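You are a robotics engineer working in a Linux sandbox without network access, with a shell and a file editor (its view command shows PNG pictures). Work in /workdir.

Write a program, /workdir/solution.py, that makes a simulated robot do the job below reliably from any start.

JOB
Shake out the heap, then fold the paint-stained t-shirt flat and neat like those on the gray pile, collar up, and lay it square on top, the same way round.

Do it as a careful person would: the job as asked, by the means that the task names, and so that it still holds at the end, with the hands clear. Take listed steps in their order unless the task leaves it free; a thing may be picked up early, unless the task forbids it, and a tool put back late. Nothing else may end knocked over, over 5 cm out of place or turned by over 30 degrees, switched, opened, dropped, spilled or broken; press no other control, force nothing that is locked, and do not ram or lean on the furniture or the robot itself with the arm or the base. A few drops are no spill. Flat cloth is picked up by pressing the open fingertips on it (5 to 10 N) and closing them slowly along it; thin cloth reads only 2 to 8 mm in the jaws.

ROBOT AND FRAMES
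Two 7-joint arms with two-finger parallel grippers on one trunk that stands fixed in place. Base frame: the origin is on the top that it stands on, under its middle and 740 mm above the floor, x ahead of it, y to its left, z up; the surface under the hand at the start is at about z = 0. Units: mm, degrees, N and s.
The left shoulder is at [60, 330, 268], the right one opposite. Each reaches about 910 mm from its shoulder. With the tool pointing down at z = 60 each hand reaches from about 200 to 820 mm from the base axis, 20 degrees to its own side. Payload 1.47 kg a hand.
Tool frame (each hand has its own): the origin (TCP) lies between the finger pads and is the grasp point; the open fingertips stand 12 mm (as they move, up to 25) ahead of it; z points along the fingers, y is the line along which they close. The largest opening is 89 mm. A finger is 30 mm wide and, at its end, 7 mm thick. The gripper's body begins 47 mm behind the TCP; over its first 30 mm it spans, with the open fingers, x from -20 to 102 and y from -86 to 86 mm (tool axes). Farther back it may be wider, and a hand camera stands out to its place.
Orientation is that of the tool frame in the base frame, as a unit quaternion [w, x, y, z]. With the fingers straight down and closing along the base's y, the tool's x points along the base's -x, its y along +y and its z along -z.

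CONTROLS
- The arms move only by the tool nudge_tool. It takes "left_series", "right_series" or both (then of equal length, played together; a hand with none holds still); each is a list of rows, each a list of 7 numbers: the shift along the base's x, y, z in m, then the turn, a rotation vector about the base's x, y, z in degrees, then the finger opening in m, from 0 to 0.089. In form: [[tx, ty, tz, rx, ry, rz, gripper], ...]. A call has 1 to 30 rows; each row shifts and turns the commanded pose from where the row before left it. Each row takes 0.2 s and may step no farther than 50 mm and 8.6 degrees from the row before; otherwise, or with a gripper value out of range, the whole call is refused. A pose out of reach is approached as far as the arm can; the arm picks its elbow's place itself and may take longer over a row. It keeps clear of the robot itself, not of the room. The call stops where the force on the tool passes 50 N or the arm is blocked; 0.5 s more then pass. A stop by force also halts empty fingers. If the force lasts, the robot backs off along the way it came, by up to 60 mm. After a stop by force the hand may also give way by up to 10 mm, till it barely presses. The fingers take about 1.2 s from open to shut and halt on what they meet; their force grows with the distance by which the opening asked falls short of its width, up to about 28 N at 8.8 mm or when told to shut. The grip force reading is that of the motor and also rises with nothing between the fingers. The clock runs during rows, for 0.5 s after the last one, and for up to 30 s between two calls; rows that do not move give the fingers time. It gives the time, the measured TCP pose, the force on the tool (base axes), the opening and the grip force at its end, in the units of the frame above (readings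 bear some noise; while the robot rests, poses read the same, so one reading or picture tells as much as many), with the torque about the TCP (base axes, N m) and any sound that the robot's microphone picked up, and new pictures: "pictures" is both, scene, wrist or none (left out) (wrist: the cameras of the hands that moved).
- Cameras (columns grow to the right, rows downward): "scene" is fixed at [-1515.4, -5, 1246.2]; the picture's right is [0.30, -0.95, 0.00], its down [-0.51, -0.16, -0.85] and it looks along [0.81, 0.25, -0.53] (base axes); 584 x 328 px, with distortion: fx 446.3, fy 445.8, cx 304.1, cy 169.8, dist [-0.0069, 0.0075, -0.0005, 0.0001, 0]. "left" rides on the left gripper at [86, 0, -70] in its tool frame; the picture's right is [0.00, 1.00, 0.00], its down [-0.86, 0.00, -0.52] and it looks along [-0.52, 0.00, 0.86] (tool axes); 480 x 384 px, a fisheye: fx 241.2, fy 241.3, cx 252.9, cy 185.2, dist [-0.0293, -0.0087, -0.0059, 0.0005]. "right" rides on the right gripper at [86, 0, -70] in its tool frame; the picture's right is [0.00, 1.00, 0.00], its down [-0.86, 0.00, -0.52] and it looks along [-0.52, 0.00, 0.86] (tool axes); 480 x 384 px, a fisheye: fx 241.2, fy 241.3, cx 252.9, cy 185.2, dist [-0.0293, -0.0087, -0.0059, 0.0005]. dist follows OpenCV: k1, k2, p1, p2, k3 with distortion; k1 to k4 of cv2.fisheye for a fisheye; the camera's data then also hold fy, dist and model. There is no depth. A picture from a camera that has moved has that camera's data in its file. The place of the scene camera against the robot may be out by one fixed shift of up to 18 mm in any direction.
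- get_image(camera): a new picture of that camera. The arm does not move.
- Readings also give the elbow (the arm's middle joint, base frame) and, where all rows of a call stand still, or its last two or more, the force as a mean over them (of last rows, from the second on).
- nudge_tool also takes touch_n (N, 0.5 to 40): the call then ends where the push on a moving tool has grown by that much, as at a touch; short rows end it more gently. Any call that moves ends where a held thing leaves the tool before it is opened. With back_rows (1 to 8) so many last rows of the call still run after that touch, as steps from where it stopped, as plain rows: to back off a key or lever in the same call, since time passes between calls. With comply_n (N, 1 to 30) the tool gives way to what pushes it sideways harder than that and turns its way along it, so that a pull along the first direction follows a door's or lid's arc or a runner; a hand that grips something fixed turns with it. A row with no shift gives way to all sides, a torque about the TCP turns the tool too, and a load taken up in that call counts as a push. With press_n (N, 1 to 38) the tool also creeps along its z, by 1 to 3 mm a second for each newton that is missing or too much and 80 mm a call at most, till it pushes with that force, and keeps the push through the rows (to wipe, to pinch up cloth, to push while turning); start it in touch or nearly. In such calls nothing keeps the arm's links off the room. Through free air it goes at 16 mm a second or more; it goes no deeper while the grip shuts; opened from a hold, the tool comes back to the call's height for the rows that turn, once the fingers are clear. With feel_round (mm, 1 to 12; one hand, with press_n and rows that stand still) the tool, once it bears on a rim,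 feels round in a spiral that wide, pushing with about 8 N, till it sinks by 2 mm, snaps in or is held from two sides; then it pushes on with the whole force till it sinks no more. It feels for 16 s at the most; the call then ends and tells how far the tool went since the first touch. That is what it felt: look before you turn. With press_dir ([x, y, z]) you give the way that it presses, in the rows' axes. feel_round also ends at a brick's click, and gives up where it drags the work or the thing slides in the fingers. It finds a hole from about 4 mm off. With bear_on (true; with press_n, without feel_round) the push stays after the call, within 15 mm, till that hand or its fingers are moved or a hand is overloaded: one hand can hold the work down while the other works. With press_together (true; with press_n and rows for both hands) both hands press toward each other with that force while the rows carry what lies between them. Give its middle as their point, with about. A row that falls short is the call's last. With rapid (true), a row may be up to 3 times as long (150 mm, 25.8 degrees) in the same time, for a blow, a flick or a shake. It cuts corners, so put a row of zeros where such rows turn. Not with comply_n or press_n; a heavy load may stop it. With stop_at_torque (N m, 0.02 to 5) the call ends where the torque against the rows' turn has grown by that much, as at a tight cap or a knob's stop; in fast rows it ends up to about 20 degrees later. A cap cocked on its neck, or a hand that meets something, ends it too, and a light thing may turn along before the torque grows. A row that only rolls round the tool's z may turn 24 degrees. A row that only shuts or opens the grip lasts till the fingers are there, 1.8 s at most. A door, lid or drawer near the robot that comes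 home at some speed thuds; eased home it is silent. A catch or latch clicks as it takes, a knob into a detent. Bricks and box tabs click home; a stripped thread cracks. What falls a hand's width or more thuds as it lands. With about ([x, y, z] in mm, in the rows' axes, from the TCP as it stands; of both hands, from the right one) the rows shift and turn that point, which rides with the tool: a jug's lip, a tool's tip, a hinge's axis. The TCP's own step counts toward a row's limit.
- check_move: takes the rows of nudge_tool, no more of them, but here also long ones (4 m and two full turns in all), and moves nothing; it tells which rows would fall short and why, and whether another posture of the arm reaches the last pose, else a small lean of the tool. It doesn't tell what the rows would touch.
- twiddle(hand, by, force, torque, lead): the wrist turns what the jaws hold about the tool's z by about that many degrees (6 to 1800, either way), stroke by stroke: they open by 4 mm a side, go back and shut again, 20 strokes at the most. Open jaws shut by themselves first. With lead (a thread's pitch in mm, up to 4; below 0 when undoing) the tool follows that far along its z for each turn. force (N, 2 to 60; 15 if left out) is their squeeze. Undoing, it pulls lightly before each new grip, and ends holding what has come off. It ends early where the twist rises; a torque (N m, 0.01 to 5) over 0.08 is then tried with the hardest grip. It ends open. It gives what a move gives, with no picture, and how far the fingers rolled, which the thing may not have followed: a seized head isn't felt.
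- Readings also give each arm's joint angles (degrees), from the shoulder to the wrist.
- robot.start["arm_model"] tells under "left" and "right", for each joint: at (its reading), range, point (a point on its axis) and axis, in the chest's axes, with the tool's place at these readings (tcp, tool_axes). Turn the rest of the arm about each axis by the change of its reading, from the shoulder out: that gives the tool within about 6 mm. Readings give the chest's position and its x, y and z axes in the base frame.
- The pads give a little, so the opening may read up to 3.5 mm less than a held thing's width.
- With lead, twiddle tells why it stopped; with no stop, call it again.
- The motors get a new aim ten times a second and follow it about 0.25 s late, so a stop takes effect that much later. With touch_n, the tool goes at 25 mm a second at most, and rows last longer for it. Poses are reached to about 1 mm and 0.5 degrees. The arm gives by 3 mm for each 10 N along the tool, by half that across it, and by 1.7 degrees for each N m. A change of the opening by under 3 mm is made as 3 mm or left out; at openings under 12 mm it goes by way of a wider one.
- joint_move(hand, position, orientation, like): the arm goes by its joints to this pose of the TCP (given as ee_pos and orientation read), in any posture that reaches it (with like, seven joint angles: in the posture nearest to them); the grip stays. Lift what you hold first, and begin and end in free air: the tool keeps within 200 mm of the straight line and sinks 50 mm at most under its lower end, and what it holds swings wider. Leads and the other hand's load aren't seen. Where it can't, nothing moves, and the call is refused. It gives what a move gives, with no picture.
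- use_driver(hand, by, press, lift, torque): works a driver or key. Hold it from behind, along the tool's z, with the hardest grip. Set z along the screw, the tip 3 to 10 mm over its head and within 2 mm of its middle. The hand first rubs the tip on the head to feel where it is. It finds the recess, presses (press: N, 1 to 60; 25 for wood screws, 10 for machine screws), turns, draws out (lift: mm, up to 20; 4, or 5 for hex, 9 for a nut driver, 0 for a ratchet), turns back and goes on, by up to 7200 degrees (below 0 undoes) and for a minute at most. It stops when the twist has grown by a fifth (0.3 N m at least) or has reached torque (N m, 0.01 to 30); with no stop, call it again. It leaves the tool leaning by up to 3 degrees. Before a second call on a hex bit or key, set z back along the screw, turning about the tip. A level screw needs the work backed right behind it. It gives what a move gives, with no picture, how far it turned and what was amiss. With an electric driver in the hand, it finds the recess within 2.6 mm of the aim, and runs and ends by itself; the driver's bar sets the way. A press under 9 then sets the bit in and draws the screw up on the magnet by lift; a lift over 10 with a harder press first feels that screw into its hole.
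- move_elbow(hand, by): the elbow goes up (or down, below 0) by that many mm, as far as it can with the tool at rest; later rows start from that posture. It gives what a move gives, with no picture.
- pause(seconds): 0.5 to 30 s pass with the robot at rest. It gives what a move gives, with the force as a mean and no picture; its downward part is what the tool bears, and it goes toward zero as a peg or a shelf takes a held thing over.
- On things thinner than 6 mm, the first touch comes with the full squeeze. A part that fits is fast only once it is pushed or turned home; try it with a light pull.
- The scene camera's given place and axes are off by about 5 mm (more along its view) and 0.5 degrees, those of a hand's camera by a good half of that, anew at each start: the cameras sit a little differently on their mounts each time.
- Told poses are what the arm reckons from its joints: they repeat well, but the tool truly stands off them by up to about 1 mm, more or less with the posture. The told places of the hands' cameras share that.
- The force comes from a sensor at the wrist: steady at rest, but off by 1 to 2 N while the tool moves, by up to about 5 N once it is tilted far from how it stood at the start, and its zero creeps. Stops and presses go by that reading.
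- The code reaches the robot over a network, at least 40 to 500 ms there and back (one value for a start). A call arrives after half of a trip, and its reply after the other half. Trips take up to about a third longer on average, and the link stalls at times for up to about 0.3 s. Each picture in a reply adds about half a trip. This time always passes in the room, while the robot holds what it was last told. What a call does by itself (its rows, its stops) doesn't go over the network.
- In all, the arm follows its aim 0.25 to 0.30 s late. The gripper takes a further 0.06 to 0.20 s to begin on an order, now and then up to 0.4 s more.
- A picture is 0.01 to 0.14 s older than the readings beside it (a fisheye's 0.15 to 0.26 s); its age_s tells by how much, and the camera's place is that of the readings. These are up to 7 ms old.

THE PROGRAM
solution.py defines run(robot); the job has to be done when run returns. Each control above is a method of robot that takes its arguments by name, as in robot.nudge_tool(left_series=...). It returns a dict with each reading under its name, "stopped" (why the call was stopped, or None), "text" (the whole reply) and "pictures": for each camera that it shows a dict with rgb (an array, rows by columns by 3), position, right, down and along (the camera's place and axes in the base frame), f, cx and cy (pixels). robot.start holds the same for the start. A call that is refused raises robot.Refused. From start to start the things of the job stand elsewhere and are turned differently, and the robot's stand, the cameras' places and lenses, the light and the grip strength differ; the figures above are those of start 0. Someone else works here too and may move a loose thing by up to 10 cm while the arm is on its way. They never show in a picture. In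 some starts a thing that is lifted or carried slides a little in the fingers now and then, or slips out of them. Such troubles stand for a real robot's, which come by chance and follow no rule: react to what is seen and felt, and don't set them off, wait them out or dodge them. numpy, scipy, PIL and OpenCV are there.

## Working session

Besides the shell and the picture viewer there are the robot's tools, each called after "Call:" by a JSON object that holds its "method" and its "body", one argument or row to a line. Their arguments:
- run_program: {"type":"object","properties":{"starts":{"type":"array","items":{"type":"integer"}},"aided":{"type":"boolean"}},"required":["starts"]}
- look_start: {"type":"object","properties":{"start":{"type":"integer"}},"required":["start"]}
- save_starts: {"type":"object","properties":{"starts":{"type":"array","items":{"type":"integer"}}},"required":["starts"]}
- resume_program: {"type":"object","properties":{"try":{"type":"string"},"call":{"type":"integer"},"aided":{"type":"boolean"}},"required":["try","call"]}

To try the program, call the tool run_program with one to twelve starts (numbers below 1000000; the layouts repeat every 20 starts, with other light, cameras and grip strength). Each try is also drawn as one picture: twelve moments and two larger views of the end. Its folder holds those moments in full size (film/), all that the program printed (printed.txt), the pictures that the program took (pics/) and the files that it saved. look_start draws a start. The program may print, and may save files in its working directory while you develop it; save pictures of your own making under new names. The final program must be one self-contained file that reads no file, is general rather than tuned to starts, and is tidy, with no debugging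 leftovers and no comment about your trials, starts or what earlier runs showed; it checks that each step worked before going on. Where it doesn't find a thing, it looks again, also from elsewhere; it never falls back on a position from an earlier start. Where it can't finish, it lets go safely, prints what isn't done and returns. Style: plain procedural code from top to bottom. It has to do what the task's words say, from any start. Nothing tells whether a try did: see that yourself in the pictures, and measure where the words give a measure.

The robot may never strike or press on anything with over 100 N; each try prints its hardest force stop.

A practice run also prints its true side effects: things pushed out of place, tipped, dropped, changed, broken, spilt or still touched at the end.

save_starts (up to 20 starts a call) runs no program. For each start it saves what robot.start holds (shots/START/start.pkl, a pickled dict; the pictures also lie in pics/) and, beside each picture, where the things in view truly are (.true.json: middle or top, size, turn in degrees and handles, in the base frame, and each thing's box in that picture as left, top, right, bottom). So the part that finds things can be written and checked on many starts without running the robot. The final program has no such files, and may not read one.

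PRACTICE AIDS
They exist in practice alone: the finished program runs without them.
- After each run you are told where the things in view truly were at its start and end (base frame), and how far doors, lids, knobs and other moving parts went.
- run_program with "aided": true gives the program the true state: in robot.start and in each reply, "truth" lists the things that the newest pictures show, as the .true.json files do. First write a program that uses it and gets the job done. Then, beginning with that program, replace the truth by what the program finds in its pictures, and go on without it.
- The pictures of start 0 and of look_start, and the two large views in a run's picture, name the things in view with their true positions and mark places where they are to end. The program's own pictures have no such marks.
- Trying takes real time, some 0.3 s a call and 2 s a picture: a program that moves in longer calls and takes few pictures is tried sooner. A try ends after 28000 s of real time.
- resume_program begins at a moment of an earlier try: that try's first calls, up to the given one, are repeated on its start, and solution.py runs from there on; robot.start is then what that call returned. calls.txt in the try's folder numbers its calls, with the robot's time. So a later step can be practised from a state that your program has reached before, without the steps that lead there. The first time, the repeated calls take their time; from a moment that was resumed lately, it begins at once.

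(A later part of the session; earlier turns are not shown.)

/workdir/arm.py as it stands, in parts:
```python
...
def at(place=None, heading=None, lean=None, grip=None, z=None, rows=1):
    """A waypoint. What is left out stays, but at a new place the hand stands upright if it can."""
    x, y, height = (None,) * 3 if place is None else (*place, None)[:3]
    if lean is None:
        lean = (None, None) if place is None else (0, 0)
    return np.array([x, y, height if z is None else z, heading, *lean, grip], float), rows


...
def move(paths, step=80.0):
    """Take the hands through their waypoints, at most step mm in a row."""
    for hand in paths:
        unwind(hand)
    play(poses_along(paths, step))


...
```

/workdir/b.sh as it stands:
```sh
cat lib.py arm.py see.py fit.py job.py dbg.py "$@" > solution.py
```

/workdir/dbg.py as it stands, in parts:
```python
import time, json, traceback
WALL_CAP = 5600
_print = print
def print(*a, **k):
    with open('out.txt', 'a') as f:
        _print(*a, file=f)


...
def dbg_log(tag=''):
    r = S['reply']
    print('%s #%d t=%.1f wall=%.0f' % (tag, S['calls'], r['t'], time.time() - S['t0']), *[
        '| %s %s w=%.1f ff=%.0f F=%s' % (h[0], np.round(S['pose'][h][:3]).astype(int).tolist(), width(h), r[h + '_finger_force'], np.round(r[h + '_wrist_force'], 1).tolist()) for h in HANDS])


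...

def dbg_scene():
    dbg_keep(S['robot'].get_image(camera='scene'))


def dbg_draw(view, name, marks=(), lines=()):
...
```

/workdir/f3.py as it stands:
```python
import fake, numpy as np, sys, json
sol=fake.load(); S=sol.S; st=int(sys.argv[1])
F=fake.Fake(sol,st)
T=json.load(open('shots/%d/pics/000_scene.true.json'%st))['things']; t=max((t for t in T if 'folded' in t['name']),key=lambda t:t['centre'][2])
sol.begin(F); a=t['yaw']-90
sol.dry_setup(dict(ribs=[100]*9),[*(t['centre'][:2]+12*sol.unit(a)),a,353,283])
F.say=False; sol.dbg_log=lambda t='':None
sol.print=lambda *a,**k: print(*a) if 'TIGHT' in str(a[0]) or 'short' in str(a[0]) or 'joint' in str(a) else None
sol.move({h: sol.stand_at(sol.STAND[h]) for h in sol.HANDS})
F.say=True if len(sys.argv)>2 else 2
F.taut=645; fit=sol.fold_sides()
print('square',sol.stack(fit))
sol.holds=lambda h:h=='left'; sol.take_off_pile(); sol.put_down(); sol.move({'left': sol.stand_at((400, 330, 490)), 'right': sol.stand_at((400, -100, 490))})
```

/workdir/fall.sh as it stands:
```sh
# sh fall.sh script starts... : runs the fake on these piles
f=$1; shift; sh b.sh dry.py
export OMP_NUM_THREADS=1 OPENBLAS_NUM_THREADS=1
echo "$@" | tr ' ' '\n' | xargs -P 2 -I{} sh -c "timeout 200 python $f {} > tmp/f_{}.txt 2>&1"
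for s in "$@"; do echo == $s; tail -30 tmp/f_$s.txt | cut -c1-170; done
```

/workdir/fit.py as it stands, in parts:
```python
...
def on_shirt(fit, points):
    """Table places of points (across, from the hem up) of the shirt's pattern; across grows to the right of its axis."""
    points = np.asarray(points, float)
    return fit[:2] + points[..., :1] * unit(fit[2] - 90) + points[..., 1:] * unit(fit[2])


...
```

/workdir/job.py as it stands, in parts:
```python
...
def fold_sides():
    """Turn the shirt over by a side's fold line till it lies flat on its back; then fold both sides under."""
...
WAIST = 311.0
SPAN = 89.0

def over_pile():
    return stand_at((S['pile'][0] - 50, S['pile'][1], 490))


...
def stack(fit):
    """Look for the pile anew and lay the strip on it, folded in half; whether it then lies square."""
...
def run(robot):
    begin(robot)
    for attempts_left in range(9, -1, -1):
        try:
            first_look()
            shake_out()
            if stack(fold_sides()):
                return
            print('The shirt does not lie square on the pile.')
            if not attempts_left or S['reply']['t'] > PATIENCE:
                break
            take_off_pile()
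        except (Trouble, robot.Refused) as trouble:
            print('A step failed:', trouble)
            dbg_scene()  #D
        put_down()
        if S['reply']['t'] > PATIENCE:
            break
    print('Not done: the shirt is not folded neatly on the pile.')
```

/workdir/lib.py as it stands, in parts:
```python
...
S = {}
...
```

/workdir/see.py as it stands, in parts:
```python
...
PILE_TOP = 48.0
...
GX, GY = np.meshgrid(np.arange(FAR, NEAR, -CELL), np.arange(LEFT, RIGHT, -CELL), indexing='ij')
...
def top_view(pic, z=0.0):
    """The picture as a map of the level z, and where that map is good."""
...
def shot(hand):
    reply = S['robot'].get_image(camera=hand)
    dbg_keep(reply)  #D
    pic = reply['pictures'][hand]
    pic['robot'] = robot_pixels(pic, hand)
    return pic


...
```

View /workdir/v/side.png

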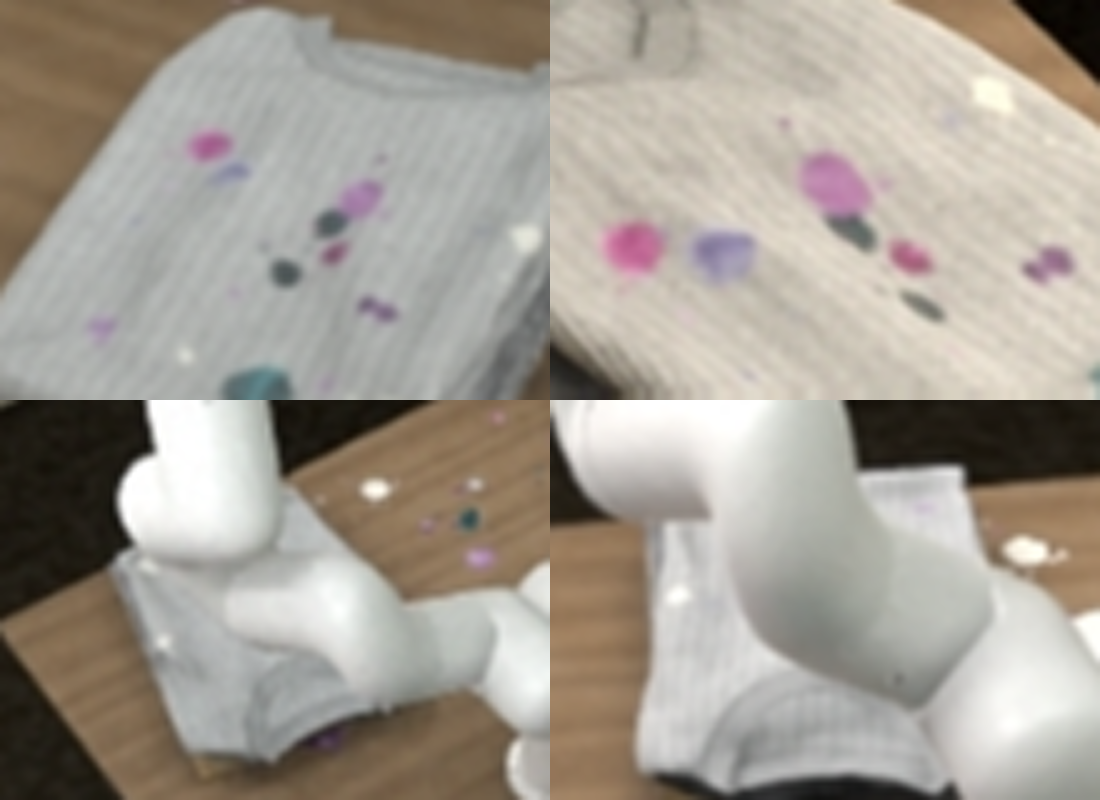

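```bash
cd /workdir; python - <<'E'
s=open('job.py').read()
s=s.replace("SPAN = 89.0","SPAN = 90.0")
s=s.replace("            if stack(fold_sides()):\n","            if dbg_after(stack(fold_sides())):\n")
open('job.py','w').write(s)
d=open('dbg.py').read()
d=d.replace("def dbg_scene():",'''def dbg_after(square):
    print('ACCEPTED' if square else 'REJECTED')
    pile = S['pile']
    for u in (-85, 0, 85):
        p = on_shirt(pile[:3], (u, pile[3] / 2 - 26))
        move({'left': [at((*p, 130), pile[2], grip=60), at(z=PILE_TOP + 25), at(z=PILE_TOP + 7), at(rows=2)]})
        dbg_log('pat')
        move({'left': [at(z=130)]})
    move({'left': [at(z=200)] + over_pile()})
    after = shot('left')
    dbg_draw(dict(image=top_view(after, PILE_TOP + 10)[0], cloth=np.zeros(GX.shape, bool)), 'end')
    return True


def dbg_scene():''')
open('dbg.py','w').write(d)
E
cat >> f3.py <<'E'
E
sed -e "s/^print('square',sol.stack(fit))/sol.top_view=lambda *a:(None,None); print('square',sol.dbg_after(sol.stack(fit)))/" f3.py > f3b.py; sh fall.sh f3b.py 10 2 | grep -vE "^\[|^ *[0-9-]|unwind"; sh b.sh; python -c "import solution"; cp job.py old/job_027.py
```

```text
== 10
   swivel right -5 [ 9. 28.] joint j1 -7
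   swivel right -6 [ 9. 30.] joint j1 -3
   short 68.0
t=71.3 rows=13 l [495, 39, 450] miss=0 v=8 r [372, -90, 450] miss=0 v=12 (4, 6) arms=5 wall=61 mast=233 base=163 cramp=280 j7=96   <<<<
square True
== 2
t=28.6 rows=16 l [428, 130, 492] miss=0 v=11 r [428, -270, 492] miss=0 v=14 (5, 5) arms=215 wall=4 mast=115 base=102 cramp=238 j7=81   <<<<
   swivel right -7 [ 5. 29.] joint j1 0
   short 0.0
t=70.7 rows=13 l [495, 9, 449] miss=0 v=8 r [372, -122, 450] miss=0 v=12 (4, 6) arms=8 wall=58 mast=217 base=146 cramp=263 j7=96   <<<<
square True
```

```bash
cd /workdir; sed -i 's/WALL_CAP = 5600/WALL_CAP = 6000/' dbg.py; sh b.sh; grep -n "WALL_CAP =" solution.py; grep -c "dry_setup" solution.py
```

```text
1186:WALL_CAP = 6000
0
```

Call:
{"method": "run_program", "body": {
  "starts": [110,115,107,103,102,113,112,100,101,109,117,106],
  "aided": true
}}

```text
start 110: the program ran to its end; ended at 269 s after 125 calls; force stops 0; side effects: none; picture: runs/027_start110/film.png
truly, at the start (base frame, mm): paint-stained t-shirt middle [230.0, 40.0, 40.0], its own corners (two of the hem, then the upper outer ends) [[94.0, 0.0, 2.0], [226.0, 46.0, 1.0], [198.0, -72.0, 2.0], [131.0, 64.0, 1.0]], the middle of its top edge [356.0, 106.0, 2.0], 13% lying open; folded gray t-shirt middle [429.0, 507.0, 38.0], turned 106.0 degrees; folded gray t-shirt middle [431.0, 511.0, 19.0], turned 105.0 degrees; shirt board middle [426.0, 510.0, 5.0], turned 106.0 degrees
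truly, at the end (base frame, mm): paint-stained t-shirt middle [441.0, 504.0, 62.0], its own corners (two of the hem, then the upper outer ends) [[335.0, 387.0, 52.0], [331.0, 555.0, 60.0], [308.0, 516.0, 58.0], [350.0, 464.0, 52.0]], the middle of its top edge [267.0, 438.0, 50.0], 29% lying open
, -130, 480] w=88.4 ff=0 F=[0.1, 0.0, 0.3]
pat #120 t=263.6 wall=3901 | l [580, 551, 55] w=60.3 ff=2 F=[0.0, -0.3, 5.1] | r [430, -130, 480] w=88.4 ff=0 F=[0.0, -0.1, 0.2]
pat #122 t=266.3 wall=3941 | l [605, 469, 55] w=60.3 ff=1 F=[0.6, 0.2, 5.7] | r [430, -130, 480] w=88.4 ff=0 F=[-0.1, 0.2, 0.3]

start 115: the program ran to its end; ended at 440 s after 184 calls; force stops 0; side effects: sh tee is still touched; picture: runs/027_start115/film.png
truly, at the start (base frame, mm): paint-stained t-shirt middle [230.0, 40.0, 40.0], its own corners (two of the hem, then the upper outer ends) [[309.0, -77.0, 2.0], [226.0, 34.0, 1.0], [347.0, 43.0, 2.0], [237.0, -61.0, 1.0]], the middle of its top edge [130.0, 141.0, 2.0], 13% lying open; folded gray t-shirt middle [437.0, 470.0, 38.0], turned 102.0 degrees; folded gray t-shirt middle [439.0, 473.0, 19.0], turned 101.0 degrees; shirt board middle [435.0, 473.0, 5.0], turned 101.0 degrees
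truly, at the end (base frame, mm): paint-stained t-shirt middle [381.0, -47.0, 6.0], its own corners (two of the hem, then the upper outer ends) [[540.0, -399.0, 2.0], [314.0, -315.0, 9.0], [398.0, 155.0, 8.0], [634.0, 159.0, 1.0]], the middle of its top edge [311.0, 244.0, 2.0], 66% lying open; folded gray t-shirt middle [437.0, 470.0, 38.0], turned 102.0 degrees; shirt board middle [435.0, 473.0, 5.0], turned 101.0 degrees; folded gray t-shirt middle [439.0, 473.0, 19.0], turned 101.0 degrees
 9], [379, 156, 8], [650, 149, 1], [286, 241, 3]] open 0.7 top 32.0 down
   ribs 98 621
   flat fit [ 365. -418.   97.] 28.0 stains 0.0 layout [ 412. -430.  101.]
   hem top 3.0 655 -2.0
   unwind right [-27.7 -26.5  24.8  98.4  11.5  93.6  -2.3]
[  2.4 -23.    5.7  98.7   0.4  92.3   7.7]
TIME CAP

start 107: the program ran to its end; ended at 292 s after 139 calls; force stops 0; side effects: none; picture: runs/027_start107/film.png
truly, at the start (base frame, mm): paint-stained t-shirt middle [230.0, 40.0, 40.0], its own corners (two of the hem, then the upper outer ends) [[261.0, -98.0, 2.0], [224.0, 36.0, 1.0], [340.0, 1.0, 2.0], [200.0, -57.0, 1.0]], the middle of its top edge [173.0, 170.0, 2.0], 13% lying open; folded gray t-shirt middle [422.0, 456.0, 38.0], turned 108.0 degrees; folded gray t-shirt middle [424.0, 459.0, 19.0], turned 106.0 degrees; shirt board middle [420.0, 458.0, 5.0], turned 107.0 degrees
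truly, at the end (base frame, mm): paint-stained t-shirt middle [439.0, 458.0, 63.0], its own corners (two of the hem, then the upper outer ends) [[342.0, 370.0, 50.0], [328.0, 500.0, 62.0], [318.0, 450.0, 63.0], [349.0, 420.0, 51.0]], the middle of its top edge [268.0, 391.0, 50.0], 29% lying open
0, 480] w=88.8 ff=0 F=[-0.1, 0.6, -0.5]
pat #134 t=285.7 wall=4284 | l [575, 507, 55] w=60.0 ff=1 F=[-0.6, -0.2, 4.8] | r [430, -130, 480] w=88.8 ff=0 F=[0.2, 0.7, -0.4]
pat #136 t=288.6 wall=4329 | l [601, 426, 55] w=60.0 ff=1 F=[-0.3, -0.5, 5.1] | r [430, -130, 480] w=88.8 ff=0 F=[0.3, 0.5, -0.2]

start 103: the program ran to its end; ended at 324 s after 152 calls; force stops 0; side effects: none; picture: runs/027_start103/film.png
truly, at the start (base frame, mm): paint-stained t-shirt middle [230.0, 40.0, 40.0], its own corners (two of the hem, then the upper outer ends) [[90.0, 62.0, 2.0], [228.0, 47.0, 1.0], [153.0, -48.0, 2.0], [151.0, 104.0, 1.0]], the middle of its top edge [371.0, 46.0, 2.0], 13% lying open; folded gray t-shirt middle [413.0, 452.0, 38.0], turned 110.0 degrees; folded gray t-shirt middle [414.0, 456.0, 19.0], turned 109.0 degrees; shirt board middle [410.0, 454.0, 5.0], turned 110.0 degrees
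truly, at the end (base frame, mm): paint-stained t-shirt middle [428.0, 438.0, 62.0], its own corners (two of the hem, then the upper outer ends) [[376.0, 305.0, 65.0], [292.0, 539.0, 55.0], [321.0, 390.0, 53.0], [337.0, 395.0, 54.0]], the middle of its top edge [252.0, 392.0, 50.0], 30% lying open
480] w=88.7 ff=0 F=[-0.1, 0.0, -0.4]
pat #147 t=317.7 wall=4475 | l [558, 508, 55] w=60.4 ff=2 F=[-1.1, -0.2, 5.6] | r [430, -130, 480] w=88.7 ff=0 F=[-0.3, -0.1, -0.6]
pat #149 t=320.5 wall=4509 | l [589, 429, 55] w=60.4 ff=1 F=[-0.2, -0.5, 5.5] | r [430, -130, 480] w=88.7 ff=0 F=[-0.1, 0.0, -0.4]

start 102: the program ran to its end; ended at 282 s after 131 calls; force stops 0; side effects: none; picture: runs/027_start102/film.png
truly, at the start (base frame, mm): paint-stained t-shirt middle [230.0, 40.0, 40.0], its own corners (two of the hem, then the upper outer ends) [[118.0, 126.0, 2.0], [232.0, 47.0, 1.0], [121.0, 0.0, 2.0], [191.0, 134.0, 1.0]], the middle of its top edge [357.0, -23.0, 2.0], 13% lying open; folded gray t-shirt middle [413.0, 337.0, 38.0], turned 98.0 degrees; folded gray t-shirt middle [415.0, 340.0, 19.0], turned 97.0 degrees; shirt board middle [411.0, 340.0, 5.0], turned 98.0 degrees
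truly, at the end (base frame, mm): paint-stained t-shirt middle [432.0, 339.0, 61.0], its own corners (two of the hem, then the upper outer ends) [[339.0, 252.0, 63.0], [302.0, 453.0, 50.0], [317.0, 312.0, 61.0], [331.0, 300.0, 49.0]], the middle of its top edge [239.0, 326.0, 50.0], 31% lying open
0] w=88.7 ff=0 F=[-0.1, -0.1, -0.3]
pat #126 t=275.4 wall=3959 | l [569, 360, 55] w=59.5 ff=1 F=[-0.1, -0.3, 3.4] | r [430, -130, 480] w=88.7 ff=0 F=[-0.1, -0.2, -0.2]
pat #128 t=278.4 wall=3990 | l [579, 275, 55] w=59.8 ff=2 F=[-1.5, -0.6, 5.3] | r [430, -130, 480] w=88.7 ff=0 F=[-0.2, -0.1, -0.2]

start 113: the program ran to its end; ended at 464 s after 218 calls; force stops 0; side effects: sh tee is still touched; picture: runs/027_start113/film.png
truly, at the start (base frame, mm): paint-stained t-shirt middle [230.0, 40.0, 40.0], its own corners (two of the hem, then the upper outer ends) [[365.0, -1.0, 2.0], [231.0, 33.0, 1.0], [318.0, 116.0, 2.0], [299.0, -34.0, 1.0]], the middle of its top edge [89.0, 55.0, 2.0], 13% lying open; folded gray t-shirt middle [440.0, 365.0, 38.0], turned 104.0 degrees; folded gray t-shirt middle [442.0, 368.0, 19.0], turned 103.0 degrees; shirt board middle [438.0, 368.0, 5.0], turned 104.0 degrees
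truly, at the end (base frame, mm): paint-stained t-shirt middle [452.0, 363.0, 60.0], its own corners (two of the hem, then the upper outer ends) [[386.0, 275.0, 61.0], [350.0, 405.0, 55.0], [324.0, 349.0, 60.0], [365.0, 321.0, 49.0]], the middle of its top edge [266.0, 290.0, 49.0], 31% lying open; folded gray t-shirt middle [441.0, 365.0, 38.0], turned 104.0 degrees; folded gray t-shirt middle [442.0, 368.0, 19.0], turned 103.0 degrees; shirt board middle [438.0, 368.0, 5.0], turned 104.0 degrees
88.8 ff=0 F=[-0.7, 0.5, -0.7]
   truth #215 [[386, 273, 61], [350, 400, 57], [323, 342, 61], [364, 318, 49], [266, 279, 45]] open 0.31 top 87.0 up
   collar 34.0 -26.0 0.67 over [ 7. 32.]
   unwind left [ 71.9 -45.2 -34.6  98.  -34.2 108.6  29.2]
[ 13.6 -29.2 -11.4 100.8  -6.2  95.8   1.4]
TIME CAP

start 112: the program ran to its end; ended at 455 s after 200 calls; force stops 0; side effects: sh tee is still touched; pressed on wallx- with the arm or base; picture: runs/027_start112/film.png
truly, at the start (base frame, mm): paint-stained t-shirt middle [230.0, 40.0, 40.0], its own corners (two of the hem, then the upper outer ends) [[176.0, -91.0, 2.0], [223.0, 40.0, 1.0], [298.0, -55.0, 2.0], [150.0, -22.0, 1.0]], the middle of its top edge [258.0, 179.0, 2.0], 13% lying open; folded gray t-shirt middle [428.0, 362.0, 38.0], turned 87.0 degrees; folded gray t-shirt middle [431.0, 365.0, 19.0], turned 86.0 degrees; shirt board middle [426.0, 366.0, 5.0], turned 87.0 degrees
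truly, at the end (base frame, mm): paint-stained t-shirt middle [434.0, 147.0, 473.0], its own corners (two of the hem, then the upper outer ends) [[408.0, 112.0, 75.0], [465.0, 199.0, 276.0], [415.0, 166.0, 789.0], [476.0, 123.0, 293.0]], the middle of its top edge [481.0, 148.0, 669.0], 6% lying open
, -350, 620] w=88.9 ff=0 F=[-0.3, 0.4, 0.7]
   truth #196 [[486, -367, 1], [478, -21, 2], [381, 79, 1], [420, -86, 34], [415, 23, 30]] open 0.24 top 70.0 up
   shut #198 t=448.5 wall=5961 | l [380, 460, 490] w=88.5 ff=0 F=[0.3, -0.5, -0.2] | r [384, 110, 0] w=8.0 ff=19 F=[-0.7, -0.7, 12.5]
TIME CAP

start 100: the program ran to its end; ended at 364 s after 239 calls; force stops 0; side effects: pressed on wallx- with the arm or base; picture: runs/027_start100/film.png
truly, at the start (base frame, mm): paint-stained t-shirt middle [230.0, 40.0, 40.0], its own corners (two of the hem, then the upper outer ends) [[167.0, -87.0, 2.0], [223.0, 41.0, 1.0], [291.0, -59.0, 2.0], [146.0, -16.0, 1.0]], the middle of its top edge [267.0, 177.0, 2.0], 13% lying open; folded gray t-shirt middle [423.0, 487.0, 38.0], turned 80.0 degrees
truly, at the end (base frame, mm): paint-stained t-shirt middle [406.0, 167.0, 37.0], its own corners (two of the hem, then the upper outer ends) [[306.0, 163.0, 26.0], [285.0, 195.0, 2.0], [439.0, 52.0, 1.0], [308.0, 194.0, 1.0]], the middle of its top edge [392.0, 173.0, 7.0], 14% lying open
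#239 t=364.1 wall=3271 | l [430, 130, 480] w=79.2 ff=0 F=[-0.1, -0.8, 3.8] | r [430, -270, 480] w=79.2 ff=0 F=[-0.3, 0.2, 0.1]
['stops so far: 15', 'stopped in row 3 (right hand): the arm was blocked; the commanded pose is now the measured one']
Not done: the shirt is not folded neatly on the pile.

start 101: the program ran to its end; ended at 441 s after 220 calls; force stops 0; side effects: sh tee is still touched; picture: runs/027_start101/film.png
truly, at the start (base frame, mm): paint-stained t-shirt middle [230.0, 40.0, 40.0], its own corners (two of the hem, then the upper outer ends) [[289.0, -88.0, 2.0], [225.0, 35.0, 1.0], [346.0, 25.0, 2.0], [221.0, -61.0, 1.0]], the middle of its top edge [147.0, 155.0, 2.0], 13% lying open; folded gray t-shirt middle [412.0, 409.0, 38.0], turned 93.0 degrees; folded gray t-shirt middle [415.0, 412.0, 19.0], turned 92.0 degrees; shirt board middle [410.0, 413.0, 5.0], turned 93.0 degrees
truly, at the end (base frame, mm): paint-stained t-shirt middle [438.0, -41.0, 273.0], its own corners (two of the hem, then the upper outer ends) [[390.0, -105.0, 121.0], [498.0, 21.0, 136.0], [423.0, -24.0, 150.0], [442.0, -53.0, 171.0]], the middle of its top edge [407.0, -29.0, 96.0], 8% lying open
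4.0] 2748.0
   shut #219 t=437.8 wall=5971 | l [531, -132, -3] w=6.8 ff=23 F=[-0.2, -0.1, 9.4] | r [351, -140, -3] w=6.5 ff=23 F=[0.5, 0.4, 15.1]
waist #219 t=437.8 wall=5971 | l [531, -132, -3] w=6.8 ff=23 F=[-0.2, -0.1, 9.4] | r [351, -140, -3] w=6.5 ff=23 F=[0.5, 0.4, 15.1]
   short 0.0
TIME CAP

start 109: the program ran to its end; ended at 456 s after 207 calls; force stops 1, the hardest at 50 N; side effects: none; picture: runs/027_start109/film.png
truly, at the start (base frame, mm): paint-stained t-shirt middle [230.0, 40.0, 40.0], its own corners (two of the hem, then the upper outer ends) [[211.0, 180.0, 2.0], [236.0, 44.0, 1.0], [124.0, 89.0, 2.0], [268.0, 134.0, 1.0]], the middle of its top edge [275.0, -94.0, 2.0], 13% lying open; folded gray t-shirt middle [463.0, 458.0, 38.0], turned 94.0 degrees; folded gray t-shirt middle [465.0, 461.0, 19.0], turned 92.0 degrees
truly, at the end (base frame, mm): paint-stained t-shirt middle [477.0, 459.0, 62.0], its own corners (two of the hem, then the upper outer ends) [[346.0, 378.0, 56.0], [346.0, 550.0, 57.0], [377.0, 432.0, 61.0], [390.0, 433.0, 62.0]], the middle of its top edge [298.0, 440.0, 50.0], 29% lying open
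130, 480] w=88.8 ff=0 F=[0.4, 0.9, -0.4]
pat #202 t=448.7 wall=5883 | l [619, 469, 55] w=60.0 ff=1 F=[0.5, -1.5, 5.6] | r [430, -130, 480] w=88.8 ff=0 F=[0.3, 0.8, -0.4]
pat #204 t=451.5 wall=5915 | l [624, 384, 55] w=60.5 ff=1 F=[-0.3, -1.7, 5.7] | r [430, -130, 480] w=88.8 ff=0 F=[0.3, 0.8, -0.3]

start 117: the program ran to its end; ended at 432 s after 206 calls; force stops 0; side effects: sh tee is still touched; picture: runs/027_start117/film.png
truly, at the start (base frame, mm): paint-stained t-shirt middle [230.0, 40.0, 40.0], its own corners (two of the hem, then the upper outer ends) [[316.0, -72.0, 2.0], [226.0, 34.0, 1.0], [346.0, 51.0, 2.0], [243.0, -60.0, 1.0]], the middle of its top edge [124.0, 134.0, 2.0], 13% lying open; folded gray t-shirt middle [441.0, 502.0, 38.0], turned 79.0 degrees; folded gray t-shirt middle [444.0, 505.0, 19.0], turned 78.0 degrees; shirt board middle [440.0, 506.0, 5.0], turned 78.0 degrees
truly, at the end (base frame, mm): paint-stained t-shirt middle [604.0, -28.0, 454.0], its own corners (two of the hem, then the upper outer ends) [[599.0, -387.0, 277.0], [621.0, -387.0, 534.0], [631.0, 163.0, 425.0], [567.0, 138.0, 153.0]], the middle of its top edge [604.0, 274.0, 492.0], 11% lying open
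0.5]
gap 623 pull 0.0 #204 t=430.6 wall=5988 | l [600, 235, 620] w=4.0 ff=9 F=[-0.6, -1.0, -0.4] | r [600, -388, 620] w=4.4 ff=5 F=[0.4, 0.4, -0.4]
gap 637 pull 0.7 #205 t=431.5 wall=5994 | l [600, 249, 620] w=4.0 ff=8 F=[-0.7, -1.7, -0.8] | r [600, -388, 620] w=4.4 ff=5 F=[0.1, 1.1, -0.7]
TIME CAP

start 106: the program ran to its end; ended at 414 s after 208 calls; force stops 0; side effects: none; picture: runs/027_start106/film.png
truly, at the start (base frame, mm): paint-stained t-shirt middle [230.0, 40.0, 40.0], its own corners (two of the hem, then the upper outer ends) [[268.0, -96.0, 2.0], [224.0, 36.0, 1.0], [342.0, 7.0, 2.0], [205.0, -58.0, 1.0]], the middle of its top edge [167.0, 167.0, 2.0], 13% lying open; folded gray t-shirt middle [428.0, 471.0, 38.0], turned 97.0 degrees; folded gray t-shirt middle [431.0, 474.0, 19.0], turned 96.0 degrees; shirt board middle [426.0, 474.0, 5.0], turned 96.0 degrees
truly, at the end (base frame, mm): paint-stained t-shirt middle [415.0, 147.0, 41.0], its own corners (two of the hem, then the upper outer ends) [[490.0, 223.0, 2.0], [463.0, 190.0, 1.0], [427.0, 150.0, 1.0], [490.0, 171.0, 29.0]], the middle of its top edge [483.0, 109.0, 1.0], 14% lying open
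 the tool; the commanded pose is now the measured one']
A step failed: stopped in row 10 (left hand): the held thing left the tool; the commanded pose is now the measured one
   truth #207 [[490, 223, 2], [462, 190, 1], [427, 150, 1], [490, 171, 29], [483, 109, 1]] open 0.14 top 130.0 down
TIME CAP
```

```bash
cd /workdir; python sm.py runs/027_start* | cut -c1-900; 
```

```text
===== runs/027_start100
p#11@15:l7.6 p#18@37:r4.0 D536 p#26@58:l6.8 G671(1.9) rb138/397 Tl0(far608) p#38@81:l3.6 G693(2.7) rb179/138 Tl1(far608) p#53@104:r5.6 G737(1.3) rb48/110 Tl0(far470) p#66@126:l4.0 G454(1.8) HELD [ 292. -460. 84.] 3744.0 7924.0 rb83/343 
  FLAT [ 295. -465. 85.] 23100.0 stains 1056.0  
 !!A step failed: the shirt does not lie flat
 p#94@167:l3.6 p#101@187:r0.0 p#105@197:r1.2 
 !!A step failed: stopped in row 12 (right hand): the held thing left the tool; the commanded pose is now the mea
 TIGHT ['right hand out of reach, approached as far as the arm can: row 5 (row 5: joint 6 at its end (1 is at the shoulder); short by 36.0 mm and 10.0 degrees)', 'stops so far: 3'] 
 !!A step failed: a hand fell short
 ['right hand out of reach, approached as far as the arm can: row 9 (row 9: joint 6 at its end (1 is at the shoulder); short by 36.0 mm and 1.0 degrees)', 'stops so far: 3'] TIGHT TIGHT TIGHT TIGHT TIGHT ['right hand out of reach, approached as far as the arm can: row 1 (row 1: joint 6 at its end (1 is at the shoulder); short by 17.0 mm and 0.0 degrees)', 'stops so far: 6'] 
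 !!A step failed: a hand fell short
 ['right hand out of reach, approached as far as the arm can: row 7 (row 7: joint 5, 6 at its end (1 is at the shoulder); short by 29.0 mm and 0.0 degrees)', 'stops so far: 6'] TIGHT TIGHT TIGHT TIGHT TIGHT TIGHT ['right hand out of reach, approached as far as the arm can: row 1 (row 1: joint 6 at its end (1 is at the shoulder); short by 18.0 mm and 0.0 degrees)', 'stops so far: 8'] 
 !!A step failed: a hand fell short
 ['right hand out of reach, approached as far as the arm can: row 7 (row 7: joint 5, 6 at its end (1 is at the shoulder); short by 29.0 mm and 0.0 degrees)', 'stops so far: 8'] TIGHT TIGHT ['right hand out of reach, approached as far as the arm can: row 2 (row 2: joint 5, 6 at its end (1 is at the shoulder); short by 4.0 mm and 0.0 degrees)', 'stops so far: 8'] TIGHT TIGHT TIGHT TIGHT TIGHT ['right hand out of reach, approached as far as the arm can: row 1 (row 1: joint 6 at its end (1 is at the shoulder); short by 17.0 mm and 0.0 degrees)', 'stops so far: 9'] 
 !!A step failed: a hand fell short
 ['right hand out of reach, approached as far as the arm can: row 7 (row 7: joint 5, 6 at its end (1 is at the shoulder); short by 29.0 mm and 0.0 degrees)', 'stops so far: 9'] TIGHT TIGHT ['right hand out of reach, approached as far as the arm can: row 2 (row 2: joint 5, 6 at its end (1 is at the shoulder); short by 5.0 mm and 0.0 degrees)', 'stops so far: 9'] TIGHT TIGHT TIGHT TIGHT TIGHT ['right hand out of reach, approached as far as the arm can: row 2 (row 2: joint 6 at its end (1 is at the shoulder); short by 42.0 mm and 0.0 degrees)', 'stops so far: 9'] ['right hand out of reach, approached as far as the arm can: row 1 (row 1: joint 5, 6 at its end (1 is at the shoulder); short by 34.0 mm and 0.0 degrees)', 'stops so far: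 9'] 
 !!A step failed: a hand fell short
 TIGHT ['right hand out of reach, approached as far as the arm can: row 2 (row 2: joint 5, 6 at its end (1 is at the shoulder); short by 5.0 mm and 0.0 degrees)', 'stops so far: 9'] ['right hand out of reach, approached as far as the arm can: row 8 (row 8: joint 6 at its end (1 is at the shoulder); short by 30.0 mm and 0.0 degrees)', 'stops so far: 9'] TIGHT TIGHT TIGHT TIGHT TIGHT TIGHT ['right hand out of reach, approached as far as the arm can: row 1 (row 1: joint 6 at its end (1 is at the shoulder); short by 19.0 mm and 0.0 degrees)', 'stops so far: 10'] 
 !!A step failed: a hand fell short
 ['right hand out of reach, approached as far as the arm can: row 7 (row 7: joint 5, 6 at its end (1 is at the shoulder); short by 28.0 mm and 0.0 degrees)', 'stops so far: 10'] TIGHT TIGHT ['right hand out of reach, approached as far as the arm can: row 2 (row 2: jo
===== runs/027_start101
p#10@14:l8.1 p#17@36:r4.1 D532 p#26@60:l6.5 G653(2.0) rb137/325 Tl0(far622) p#38@84:l4.3 G678(2.5) rb175/147 Tl1(far578) p#51@110:r6.8 G742(2.2) rb52/50 Tl0(far466) p#64@137:l4.1 G432(1.8) HELD [ 307. -536. 85.] 7808.0 5096.0 rb86/184 Tl1(far666) p#82@171:l4.3 G690(1.7) rb32/153 Tl2(far452) p#101@204:l5.1 G461(1.8) rb91/141 Tl3(far518) p#118@238:r5.7 D552 p#127@259:l4.1 G692(1.5) rb141/293 Tl0(far582) p#139@284:l4.1 G712(3.1) rb0/198 Tl1(far638) p#153@308:r4.9 G733(1.2) rb43/52 Tl0(far472) p#166@332:l3.5 G467(2.2) HELD [ 325. -470. 87.] 4720.0 11136.0 rb88/597 
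  FLAT [ 326. -470. 88.] 15576.0 stains 0.0  hem top 70.0 650 82.0 p#185@373:l4.3/r7.3 G585(1.9) rb95/626 
  FLAT [ 367. -438. 95.] 1244.0 stains 1188.0  hem top 4.0 651 41.0 p#201@405:l5.7/r4.1 G631(2.0) 
  STRIP [ 455. -447. 93.] [-118, -121, -122, -122, -125, -124, -121, -122, -122, -119, -118, -117, -119, -118, -115] [136, 124, 117, 128, 129, 130, 128, 131, 132, 137, 138, 138, 139, 140, 143] 254 [6, 5, 8, 9, 10] [660, 665, 674, 677, 684] 2748 p#219@437:l6.8/r6.5 short 0.0
===== runs/027_start102
p#11@15:l8.8 p#18@37:r3.7 D582 p#26@57:l4.1 G718(2.6) rb40/237 Tl0(far604) p#40@87:l5.1 G529(1.9) HELD [ 299. -437. 89.] 0.0 3032.0 rb89/608 
  FLAT [ 300. -426. 88.] 8.0 stains 1228.0  hem top 2.0 650 7.0 p#56@121:l4.4/r4.8 G646(2.2) 
  STRIP [ 462. -465. 95.] [-114, -117, -120, -122, -121, -124, -123, -126, -128, -127, -128, -129, -129, -130, -129] [134, 130, nan, 122, 121, 118, 112, 111, 110, 109, 111, 118, 123, 124, 129] 243 [0, -11, -9, -7, -4] [646, 668.7777777777778, 667, 647, 670.5555555555555] 2492 p#72@155:l6.8/r7.5 G621(1.9) rb95/1164 
  FLAT [ 331. -472. 96.] 0.0 stains 0.0  hem top -5.0 650 -8.0 p#84@180:l4.4/r4.1 G623(1.5) rb97/708 
  FLAT [ 372. -467. 99.] 0.0 stains 1208.0  hem top -6.0 650 0.0 p#96@205:l3.7/r4.1 G626(1.6) 
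  STRIP [ 461. -463. 93.] [-128, -129, -128, -128, -129, -128, -125, -126, -126, -125, -124, -123, -123, -120, -117] [140, 140, 119, 136, 137, 140, 140, 141, 142, 139, 138, 138, 139, 140, 139] 264 [8, 8, 11, 12, 9] [670.5555555555555, 668.7777777777778, 647, 668.7777777777778, 670.5555555555555] 2628 p#112@237:l7.5/r7.1 short 0.0 
   collar -28.0 -12.0 0.67 over [28. 25.] 
   collar -8.0 -10.0 0.74 over [27. 21.] rb7/272
===== runs/027_start103
p#11@15:l7.7 p#18@36:r5.3 D488 p#26@58:l5.6 G716(2.1) rb47/32 Tl0(far594) p#40@86:l5.6 G508(2.0) HELD [ 289. -463. 87.] 2176.0 14560.0 rb87/307 
  FLAT [ 300. -470. 89.] 16060.0 stains 736.0  hem top 100.0 645 118.0 p#58@121:l4.1/r6.0 G550(1.9) rb98/633 
  FLAT [ 383. -424. 100.] 508.0 stains 0.0  hem top 6.0 659 -2.0 p#74@150:l4.1/r4.1 G637(2.1) rb101/446 
  FLAT [ 384. -432. 100.] 1524.0 stains 1104.0  hem top 23.0 661 18.0 p#87@179:l4.4/r4.1 G629(1.7) rb101/720 
  FLAT [ 395. -427. 101.] 12.0 stains 0.0  hem top 2.0 656 -1.0 p#102@215:l5.3/r4.4 G631(1.7) rb103/595 
  FLAT [ 398. -427. 103.] 2260.0 stains 1212.0  hem top -2.0 661 -1.0 p#114@243:l4.4/r4.8 G647(1.8) 
  STRIP [ 464. -430. 94.] [-126, -127, -128, -126, -129, -128, -129, -128, -128, -131, -128, -125, -123, -120, -115] [144, 138, 145, 144, 145, 144, 144, 145, 142, 141, 142, 140, 143, 142, 141] 270 [20, 18, 17, 16, 14] [698, 689, 681, 678, 677] 2452 p#131@275:l6.0/r7.7 short 26.0 
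   collar -46.0 -14.0 0.61 over [21. 24.] 
   collar -6.0 -16.0 0.61 over [33. 27.] rb20/77
===== runs/027_start106
p#11@15:l11.6 p#18@37:r3.6 D532 p#26@55:l4.8 G675(1.9) rb135/209 Tl0(far626) p#38@78:l4.1 G703(2.7) rb0/234 Tl1(far588) p#53@103:r4.8 G721(1.6) rb47/101 Tl0(far476) p#67@127:l4.4 G432(2.5) HELD [ 319. -532. 88.] 8572.0 4768.0 rb90/118 Tl1(far666) p#85@160:l5.6 G677(1.7) rb35/56 Tl2(far448) p#102@187:l4.1 G432(2.4) rb83/386 Tl3(far558) p#117@218:r5.3 D532 p#126@243:l6.5 G632(1.7) rb0/0 Tt0(far378) p#138@276:r3.2 D524 p#146@295:l4.1 G713(1.9) rb60/111 Tl0(far472) p#160@324:l6.5 G631(3.2) rb84/296 Tl1(far574) p#174@352:l6.5 G432(1.9) HELD [ 152. -425. 71.] 1276.0 3060.0 rb39/356 Tl2(far666) p#191@382:l4.1 
 !!A step failed: the shirt does not open out
 p#205@409:l5.6 
 !!A step failed: stopped in row 10 (left hand): the held thing left the tool; the commanded pose is now the meas

===== runs/027_start107
p#11@16:l9.6 p#18@39:r4.1 D478 p#26@59:l5.3 G608(2.8) rb0/0 Tt0(far404) p#40@85:r4.3 D578 p#48@103:l4.3 G675(1.5) rb47/67 Tl0(far558) p#59@128:l4.8 G507(1.9) HELD [ 330. -431. 91.] 1804.0 5488.0 rb88/461 
  FLAT [ 313. -424. 89.] 8032.0 stains 584.0  hem top 36.0 629 46.0 p#77@167:l6.0/r6.5 G605(2.1) rb97/974 
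  FLAT [ 393. -427. 98.] 0.0 stains 0.0  hem top 0.0 653 0.0 p#93@200:l4.3/r3.6 G630(1.6) TIGHT rb99/680 
  FLAT [ 391. -425. 99.] 0.0 stains 960.0  hem top -3.0 659 1.0 p#106@225:l4.1/r4.3 G632(1.7) 
  STRIP [ 454. -437. 93.] [-134, -133, -132, -132, -133, -132, -133, -130, -130, -123, -122, -121, -121, -120, -119] [138, 116, 137, 134, 133, 132, 132, 133, 134, 137, 136, 136, 137, 140, 141] 263 [-5, -2, -1, 1, 2] [653, 664, 669, 670, 677] 2432 p#122@256:l7.7/r6.7 short 30.0 
   collar 8.0 -14.0 0.84 over [14. 22.] rb18/302 
   ACCEPTED
===== runs/027_start109
p#12@17:l35.5 p#16@28:l26.9 
 !!A step failed: stopped in row 12 (left hand): the force on the tool passed its limit at 50 N (the readings are
 p#32@59:l34.8 p#36@70:l31.7 p#40@95:l27.1 
 !!A step failed: stopped in row 4 (left hand): the held thing left the tool; the commanded pose is now the measu
 p#54@112:l27.6 p#58@128:l25.2 p#62@140:l4.3 p#69@162:r4.1 D384 p#79@187:r4.1 D472 p#88@207:l5.3 G628(1.6) rb0/0 Tt0(far402) p#101@238:r5.3 D610 p#109@260:l4.3 G721(1.8) rb39/40 Tl0(far562) p#122@285:l4.1 G529(1.7) HELD [ 304. -416. 90.] 2624.0 7012.0 rb98/140 
  FLAT [ 315. -419. 94.] 12528.0 stains 744.0  hem top 61.0 629 72.0 p#138@321:l5.3/r4.1 G622(1.7) rb98/173 
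  FLAT [ 369. -389. 101.] 52.0 stains 0.0  hem top 13.0 654 0.0 p#159@356:l4.1/r4.1 G639(1.9) rb96/428 
  FLAT [ 381. -405. 99.] 0.0 stains 1060.0  hem top -1.0 655 11.0 p#174@388:l6.0/r4.1 G633(1.9) 
  STRIP [ 454. -424. 93.] [-127, -127, -130, -130, -131, -130, -129, -128, -126, -125, -126, -123, -123, -120, -119] [132, nan, 131, 132, 131, 130, 128, 129, 130, 131, 132, 134, 137, 138, 139] 258 [6, 7, 8, 11, 12] [676, 675, 676, 677, 682] 2436 p#190@420:l7.2/r7.9 short 12.0 
   collar 4.0 -10.0 0.66 over [22. 10.] rb1/193 
   ACCEPTED
===== runs/027_start110
p#11@15:l9.6 p#18@41:r5.5 D574 p#26@63:l4.9 G759(2.1) rb45/100 Tl0(far610) p#39@90:l5.2 G533(1.9) HELD [ 346. -416. 94.] 936.0 3952.0 rb92/540 
  FLAT [ 345. -418. 94.] 5288.0 stains 488.0  hem top 22.0 636 23.0 p#55@125:l4.9/r4.9 G626(2.0) TIGHT rb102/629 
  FLAT [ 405. -407. 101.] 0.0 stains 0.0  hem top -3.0 656 0.0 p#70@156:l4.9/r3.5 G636(1.6) rb102/765 
  FLAT [ 405. -414. 102.] 0.0 stains 924.0  hem top -4.0 655 -1.0 p#84@186:l5.2/r4.3 G629(1.7) 
  STRIP [ 465. -430. 94.] [-122, -123, -124, -128, -127, -126, -127, -126, -126, -125, -122, -123, -123, -122, -117] [146, 128, 143, 142, 141, 140, 140, 140, 138, 137, 136, 134, 137, 136, 137] 264 [4, 6, 7, 6, 6] [672, 667, 668, 670, 673] 2496 p#101@218:l8.1/r8.1 short 64.0 
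   collar 22.0 -20.0 0.75 over [35. 30.] 
   collar 10.0 -20.0 0.72 over [26. 30.] 
   collar 4.0 -18.0 0.7 over [23. 28.] rb18/169 
   ACCEPTED
===== runs/027_start112
p#10@16:l22.4 p#14@32:l7.3 p#21@55:r4.5 D520 p#29@75:l6.3 G647(2.8) rb0/0 Tt0(far370) p#43@105:r3.5 D464 p#51@126:l8.8 G605(1.7) rb0/0 Tt0(far418) p#64@159:r5.9 D570 p#72@185:l6.3 G708(2.1) rb142/225 Tl0(far536) p#86@214:l4.5 G676(1.9) rb0/306 Tl1(far640) p#102@242:r5.2 G742(1.4) rb47/34 Tl0(far458) p#115@269:l4.5 G477(1.8) HELD [ 286. -470. 84.] 1408.0 8832.0 rb84/338 
  FLAT [ 287. -463. 84.] 7348.0 stains 0.0  hem top 0.0 616 0.0 p#132@304:l3.8/r3.5 G504(1.5) rb93/256 
  FLAT [ 326. -485. 92.] 7712.0 stains 1416.0  hem top 44.0 643 41.0 p#147@341:l4.5/r3.5 G632(1.9) rb97/641 
  FLAT [ 368. -417. 98.] 0.0 stains 0.0  hem top -3.0 650 0.0 p#165@375:l4.5/r3.5 G608(2.2) TIGHT 
 !!A step failed: stopped in row 5 (right hand): the arm was blocked (forearm on something outside); the commande
 p#191@424:l4.5 p#198@448:r8.0
===== runs/027_start113
p#11@15:l4.8 p#18@36:r8.0 D408 p#27@60:r4.8 D516 p#36@81:l6.8 G619(2.3) rb109/29 Tl0(far430) p#47@105:l7.6 G554(3.7) rb112/36 Tl1(far478) p#59@129:l3.6 G344(1.5) rb16/424 Tt2(far664) p#74@157:r4.0 D448 p#83@182:l4.8 G620(1.9) rb52/205 Tl0(far502) p#95@207:l4.0 G643(2.3) rb73/268 Tl1(far548) p#109@235:l4.8 G705(2.3) rb135/97 Tl2(far456) p#123@259:l7.2 G618(1.8) rb148/34 Tl3(far480) p#136@287:r6.0 D598 p#145@307:l4.4 G740(1.2) rb44/19 Tl0(far568) p#157@331:l4.4 G530(2.5) HELD [ 304. -445. 89.] 1524.0 4304.0 rb94/409 
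  FLAT [ 290. -438. 88.] 3728.0 stains 0.0  hem top 24.0 636 35.0 p#173@367:l4.8/r4.4 G638(1.9) rb87/264 
  FLAT [ 337. -458. 91.] 1116.0 stains 1060.0  hem top -2.0 631 -1.0 p#190@402:l4.0/r6.0 G624(1.9) 
  STRIP [ 456. -473. 93.] [-127, -129, -130, -128, -133, -134, -129, -135, -134, -133, -128, -129, -129, -128, -127] [132, 132, 113, 128, 129, 134, 126, 129, 128, 133, 130, 130, 133, 134, 135] 262 [4, 5, 8, 9, 9] [670.5555555555555, 668.7777777777778, 652, 657, 659] 2856 p#209@437:l6.4/r8.4 short 0.0 
   collar 34.0 -26.0 0.67 over [ 7. 32.]
===== runs/027_start115
p#10@17:l8.1 p#17@40:r7.1 D414 p#27@74:r6.4 D500 p#35@99:l6.0 G629(1.6) rb114/18 Tl0(far498) p#48@129:l3.9 G507(1.7) HELD [ 212. -439. 78.] 356.0 11708.0 rb84/444 Tl1(far666) p#66@169:l5.3 G665(1.5) rb29/60 Tl2(far518) p#84@204:l3.7 G498(2.2) rb83/92 Tl3(far624) p#101@240:r4.4 D542 p#110@264:l5.5 G711(1.9) rb139/569 Tl0(far574) p#123@293:l4.4 G688(1.7) rb0/417 Tl1(far628) p#136@324:r3.9 G736(0.8) rb53/15 Tl0(far540) p#149@355:l4.4 G509(2.3) HELD [ 299. -435. 86.] 3928.0 13596.0 rb87/362 
  FLAT [ 296. -448. 87.] 16188.0 stains 1076.0  hem top 88.0 626 114.0 p#168@401:l5.3/r7.6 G543(1.6) rb98/621 
  FLAT [ 365. -418. 97.] 28.0 stains 0.0  hem top 3.0 655 -2.0
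===== runs/027_start117
p#11@24:l5.2 p#18@49:r4.8 D518 p#26@72:l4.0 G706(2.2) rb129/165 Tl0(far536) p#40@102:l4.8 G595(2.7) rb5/107 Tl1(far624) p#54@126:r4.4 G694(1.5) rb46/117 Tl0(far490) p#68@156:l4.8 G432(2.6) HELD [ 339. -523. 88.] 10364.0 2204.0 rb87/81 Tl1(far666) p#86@186:l4.0 G657(1.8) rb28/133 Tl2(far474) p#105@220:l4.0 G452(1.9) rb94/103 Tl3(far548) p#120@252:r4.8 D580 p#129@276:l4.8 G718(1.5) rb141/255 Tl0(far582) p#141@299:l4.8 G686(1.7) rb179/169 Tl1(far624) p#154@322:r4.8 G758(1.4) rb44/18 Tl0(far452) p#167@350:l5.2 G480(2.1) HELD [ 360. -441. 92.] 588.0 3448.0 rb99/219 
  FLAT [ 361. -444. 93.] 5540.0 stains 0.0  hem top 19.0 619 3.0 p#184@387:l4.0/r4.8 G619(1.5) rb99/365 
  FLAT [ 415. -392. 100.] 0.0 stains 1140.0  hem top -5.0 655 -6.0 p#201@425:l4.4/r4.8 G637(0.7)
```

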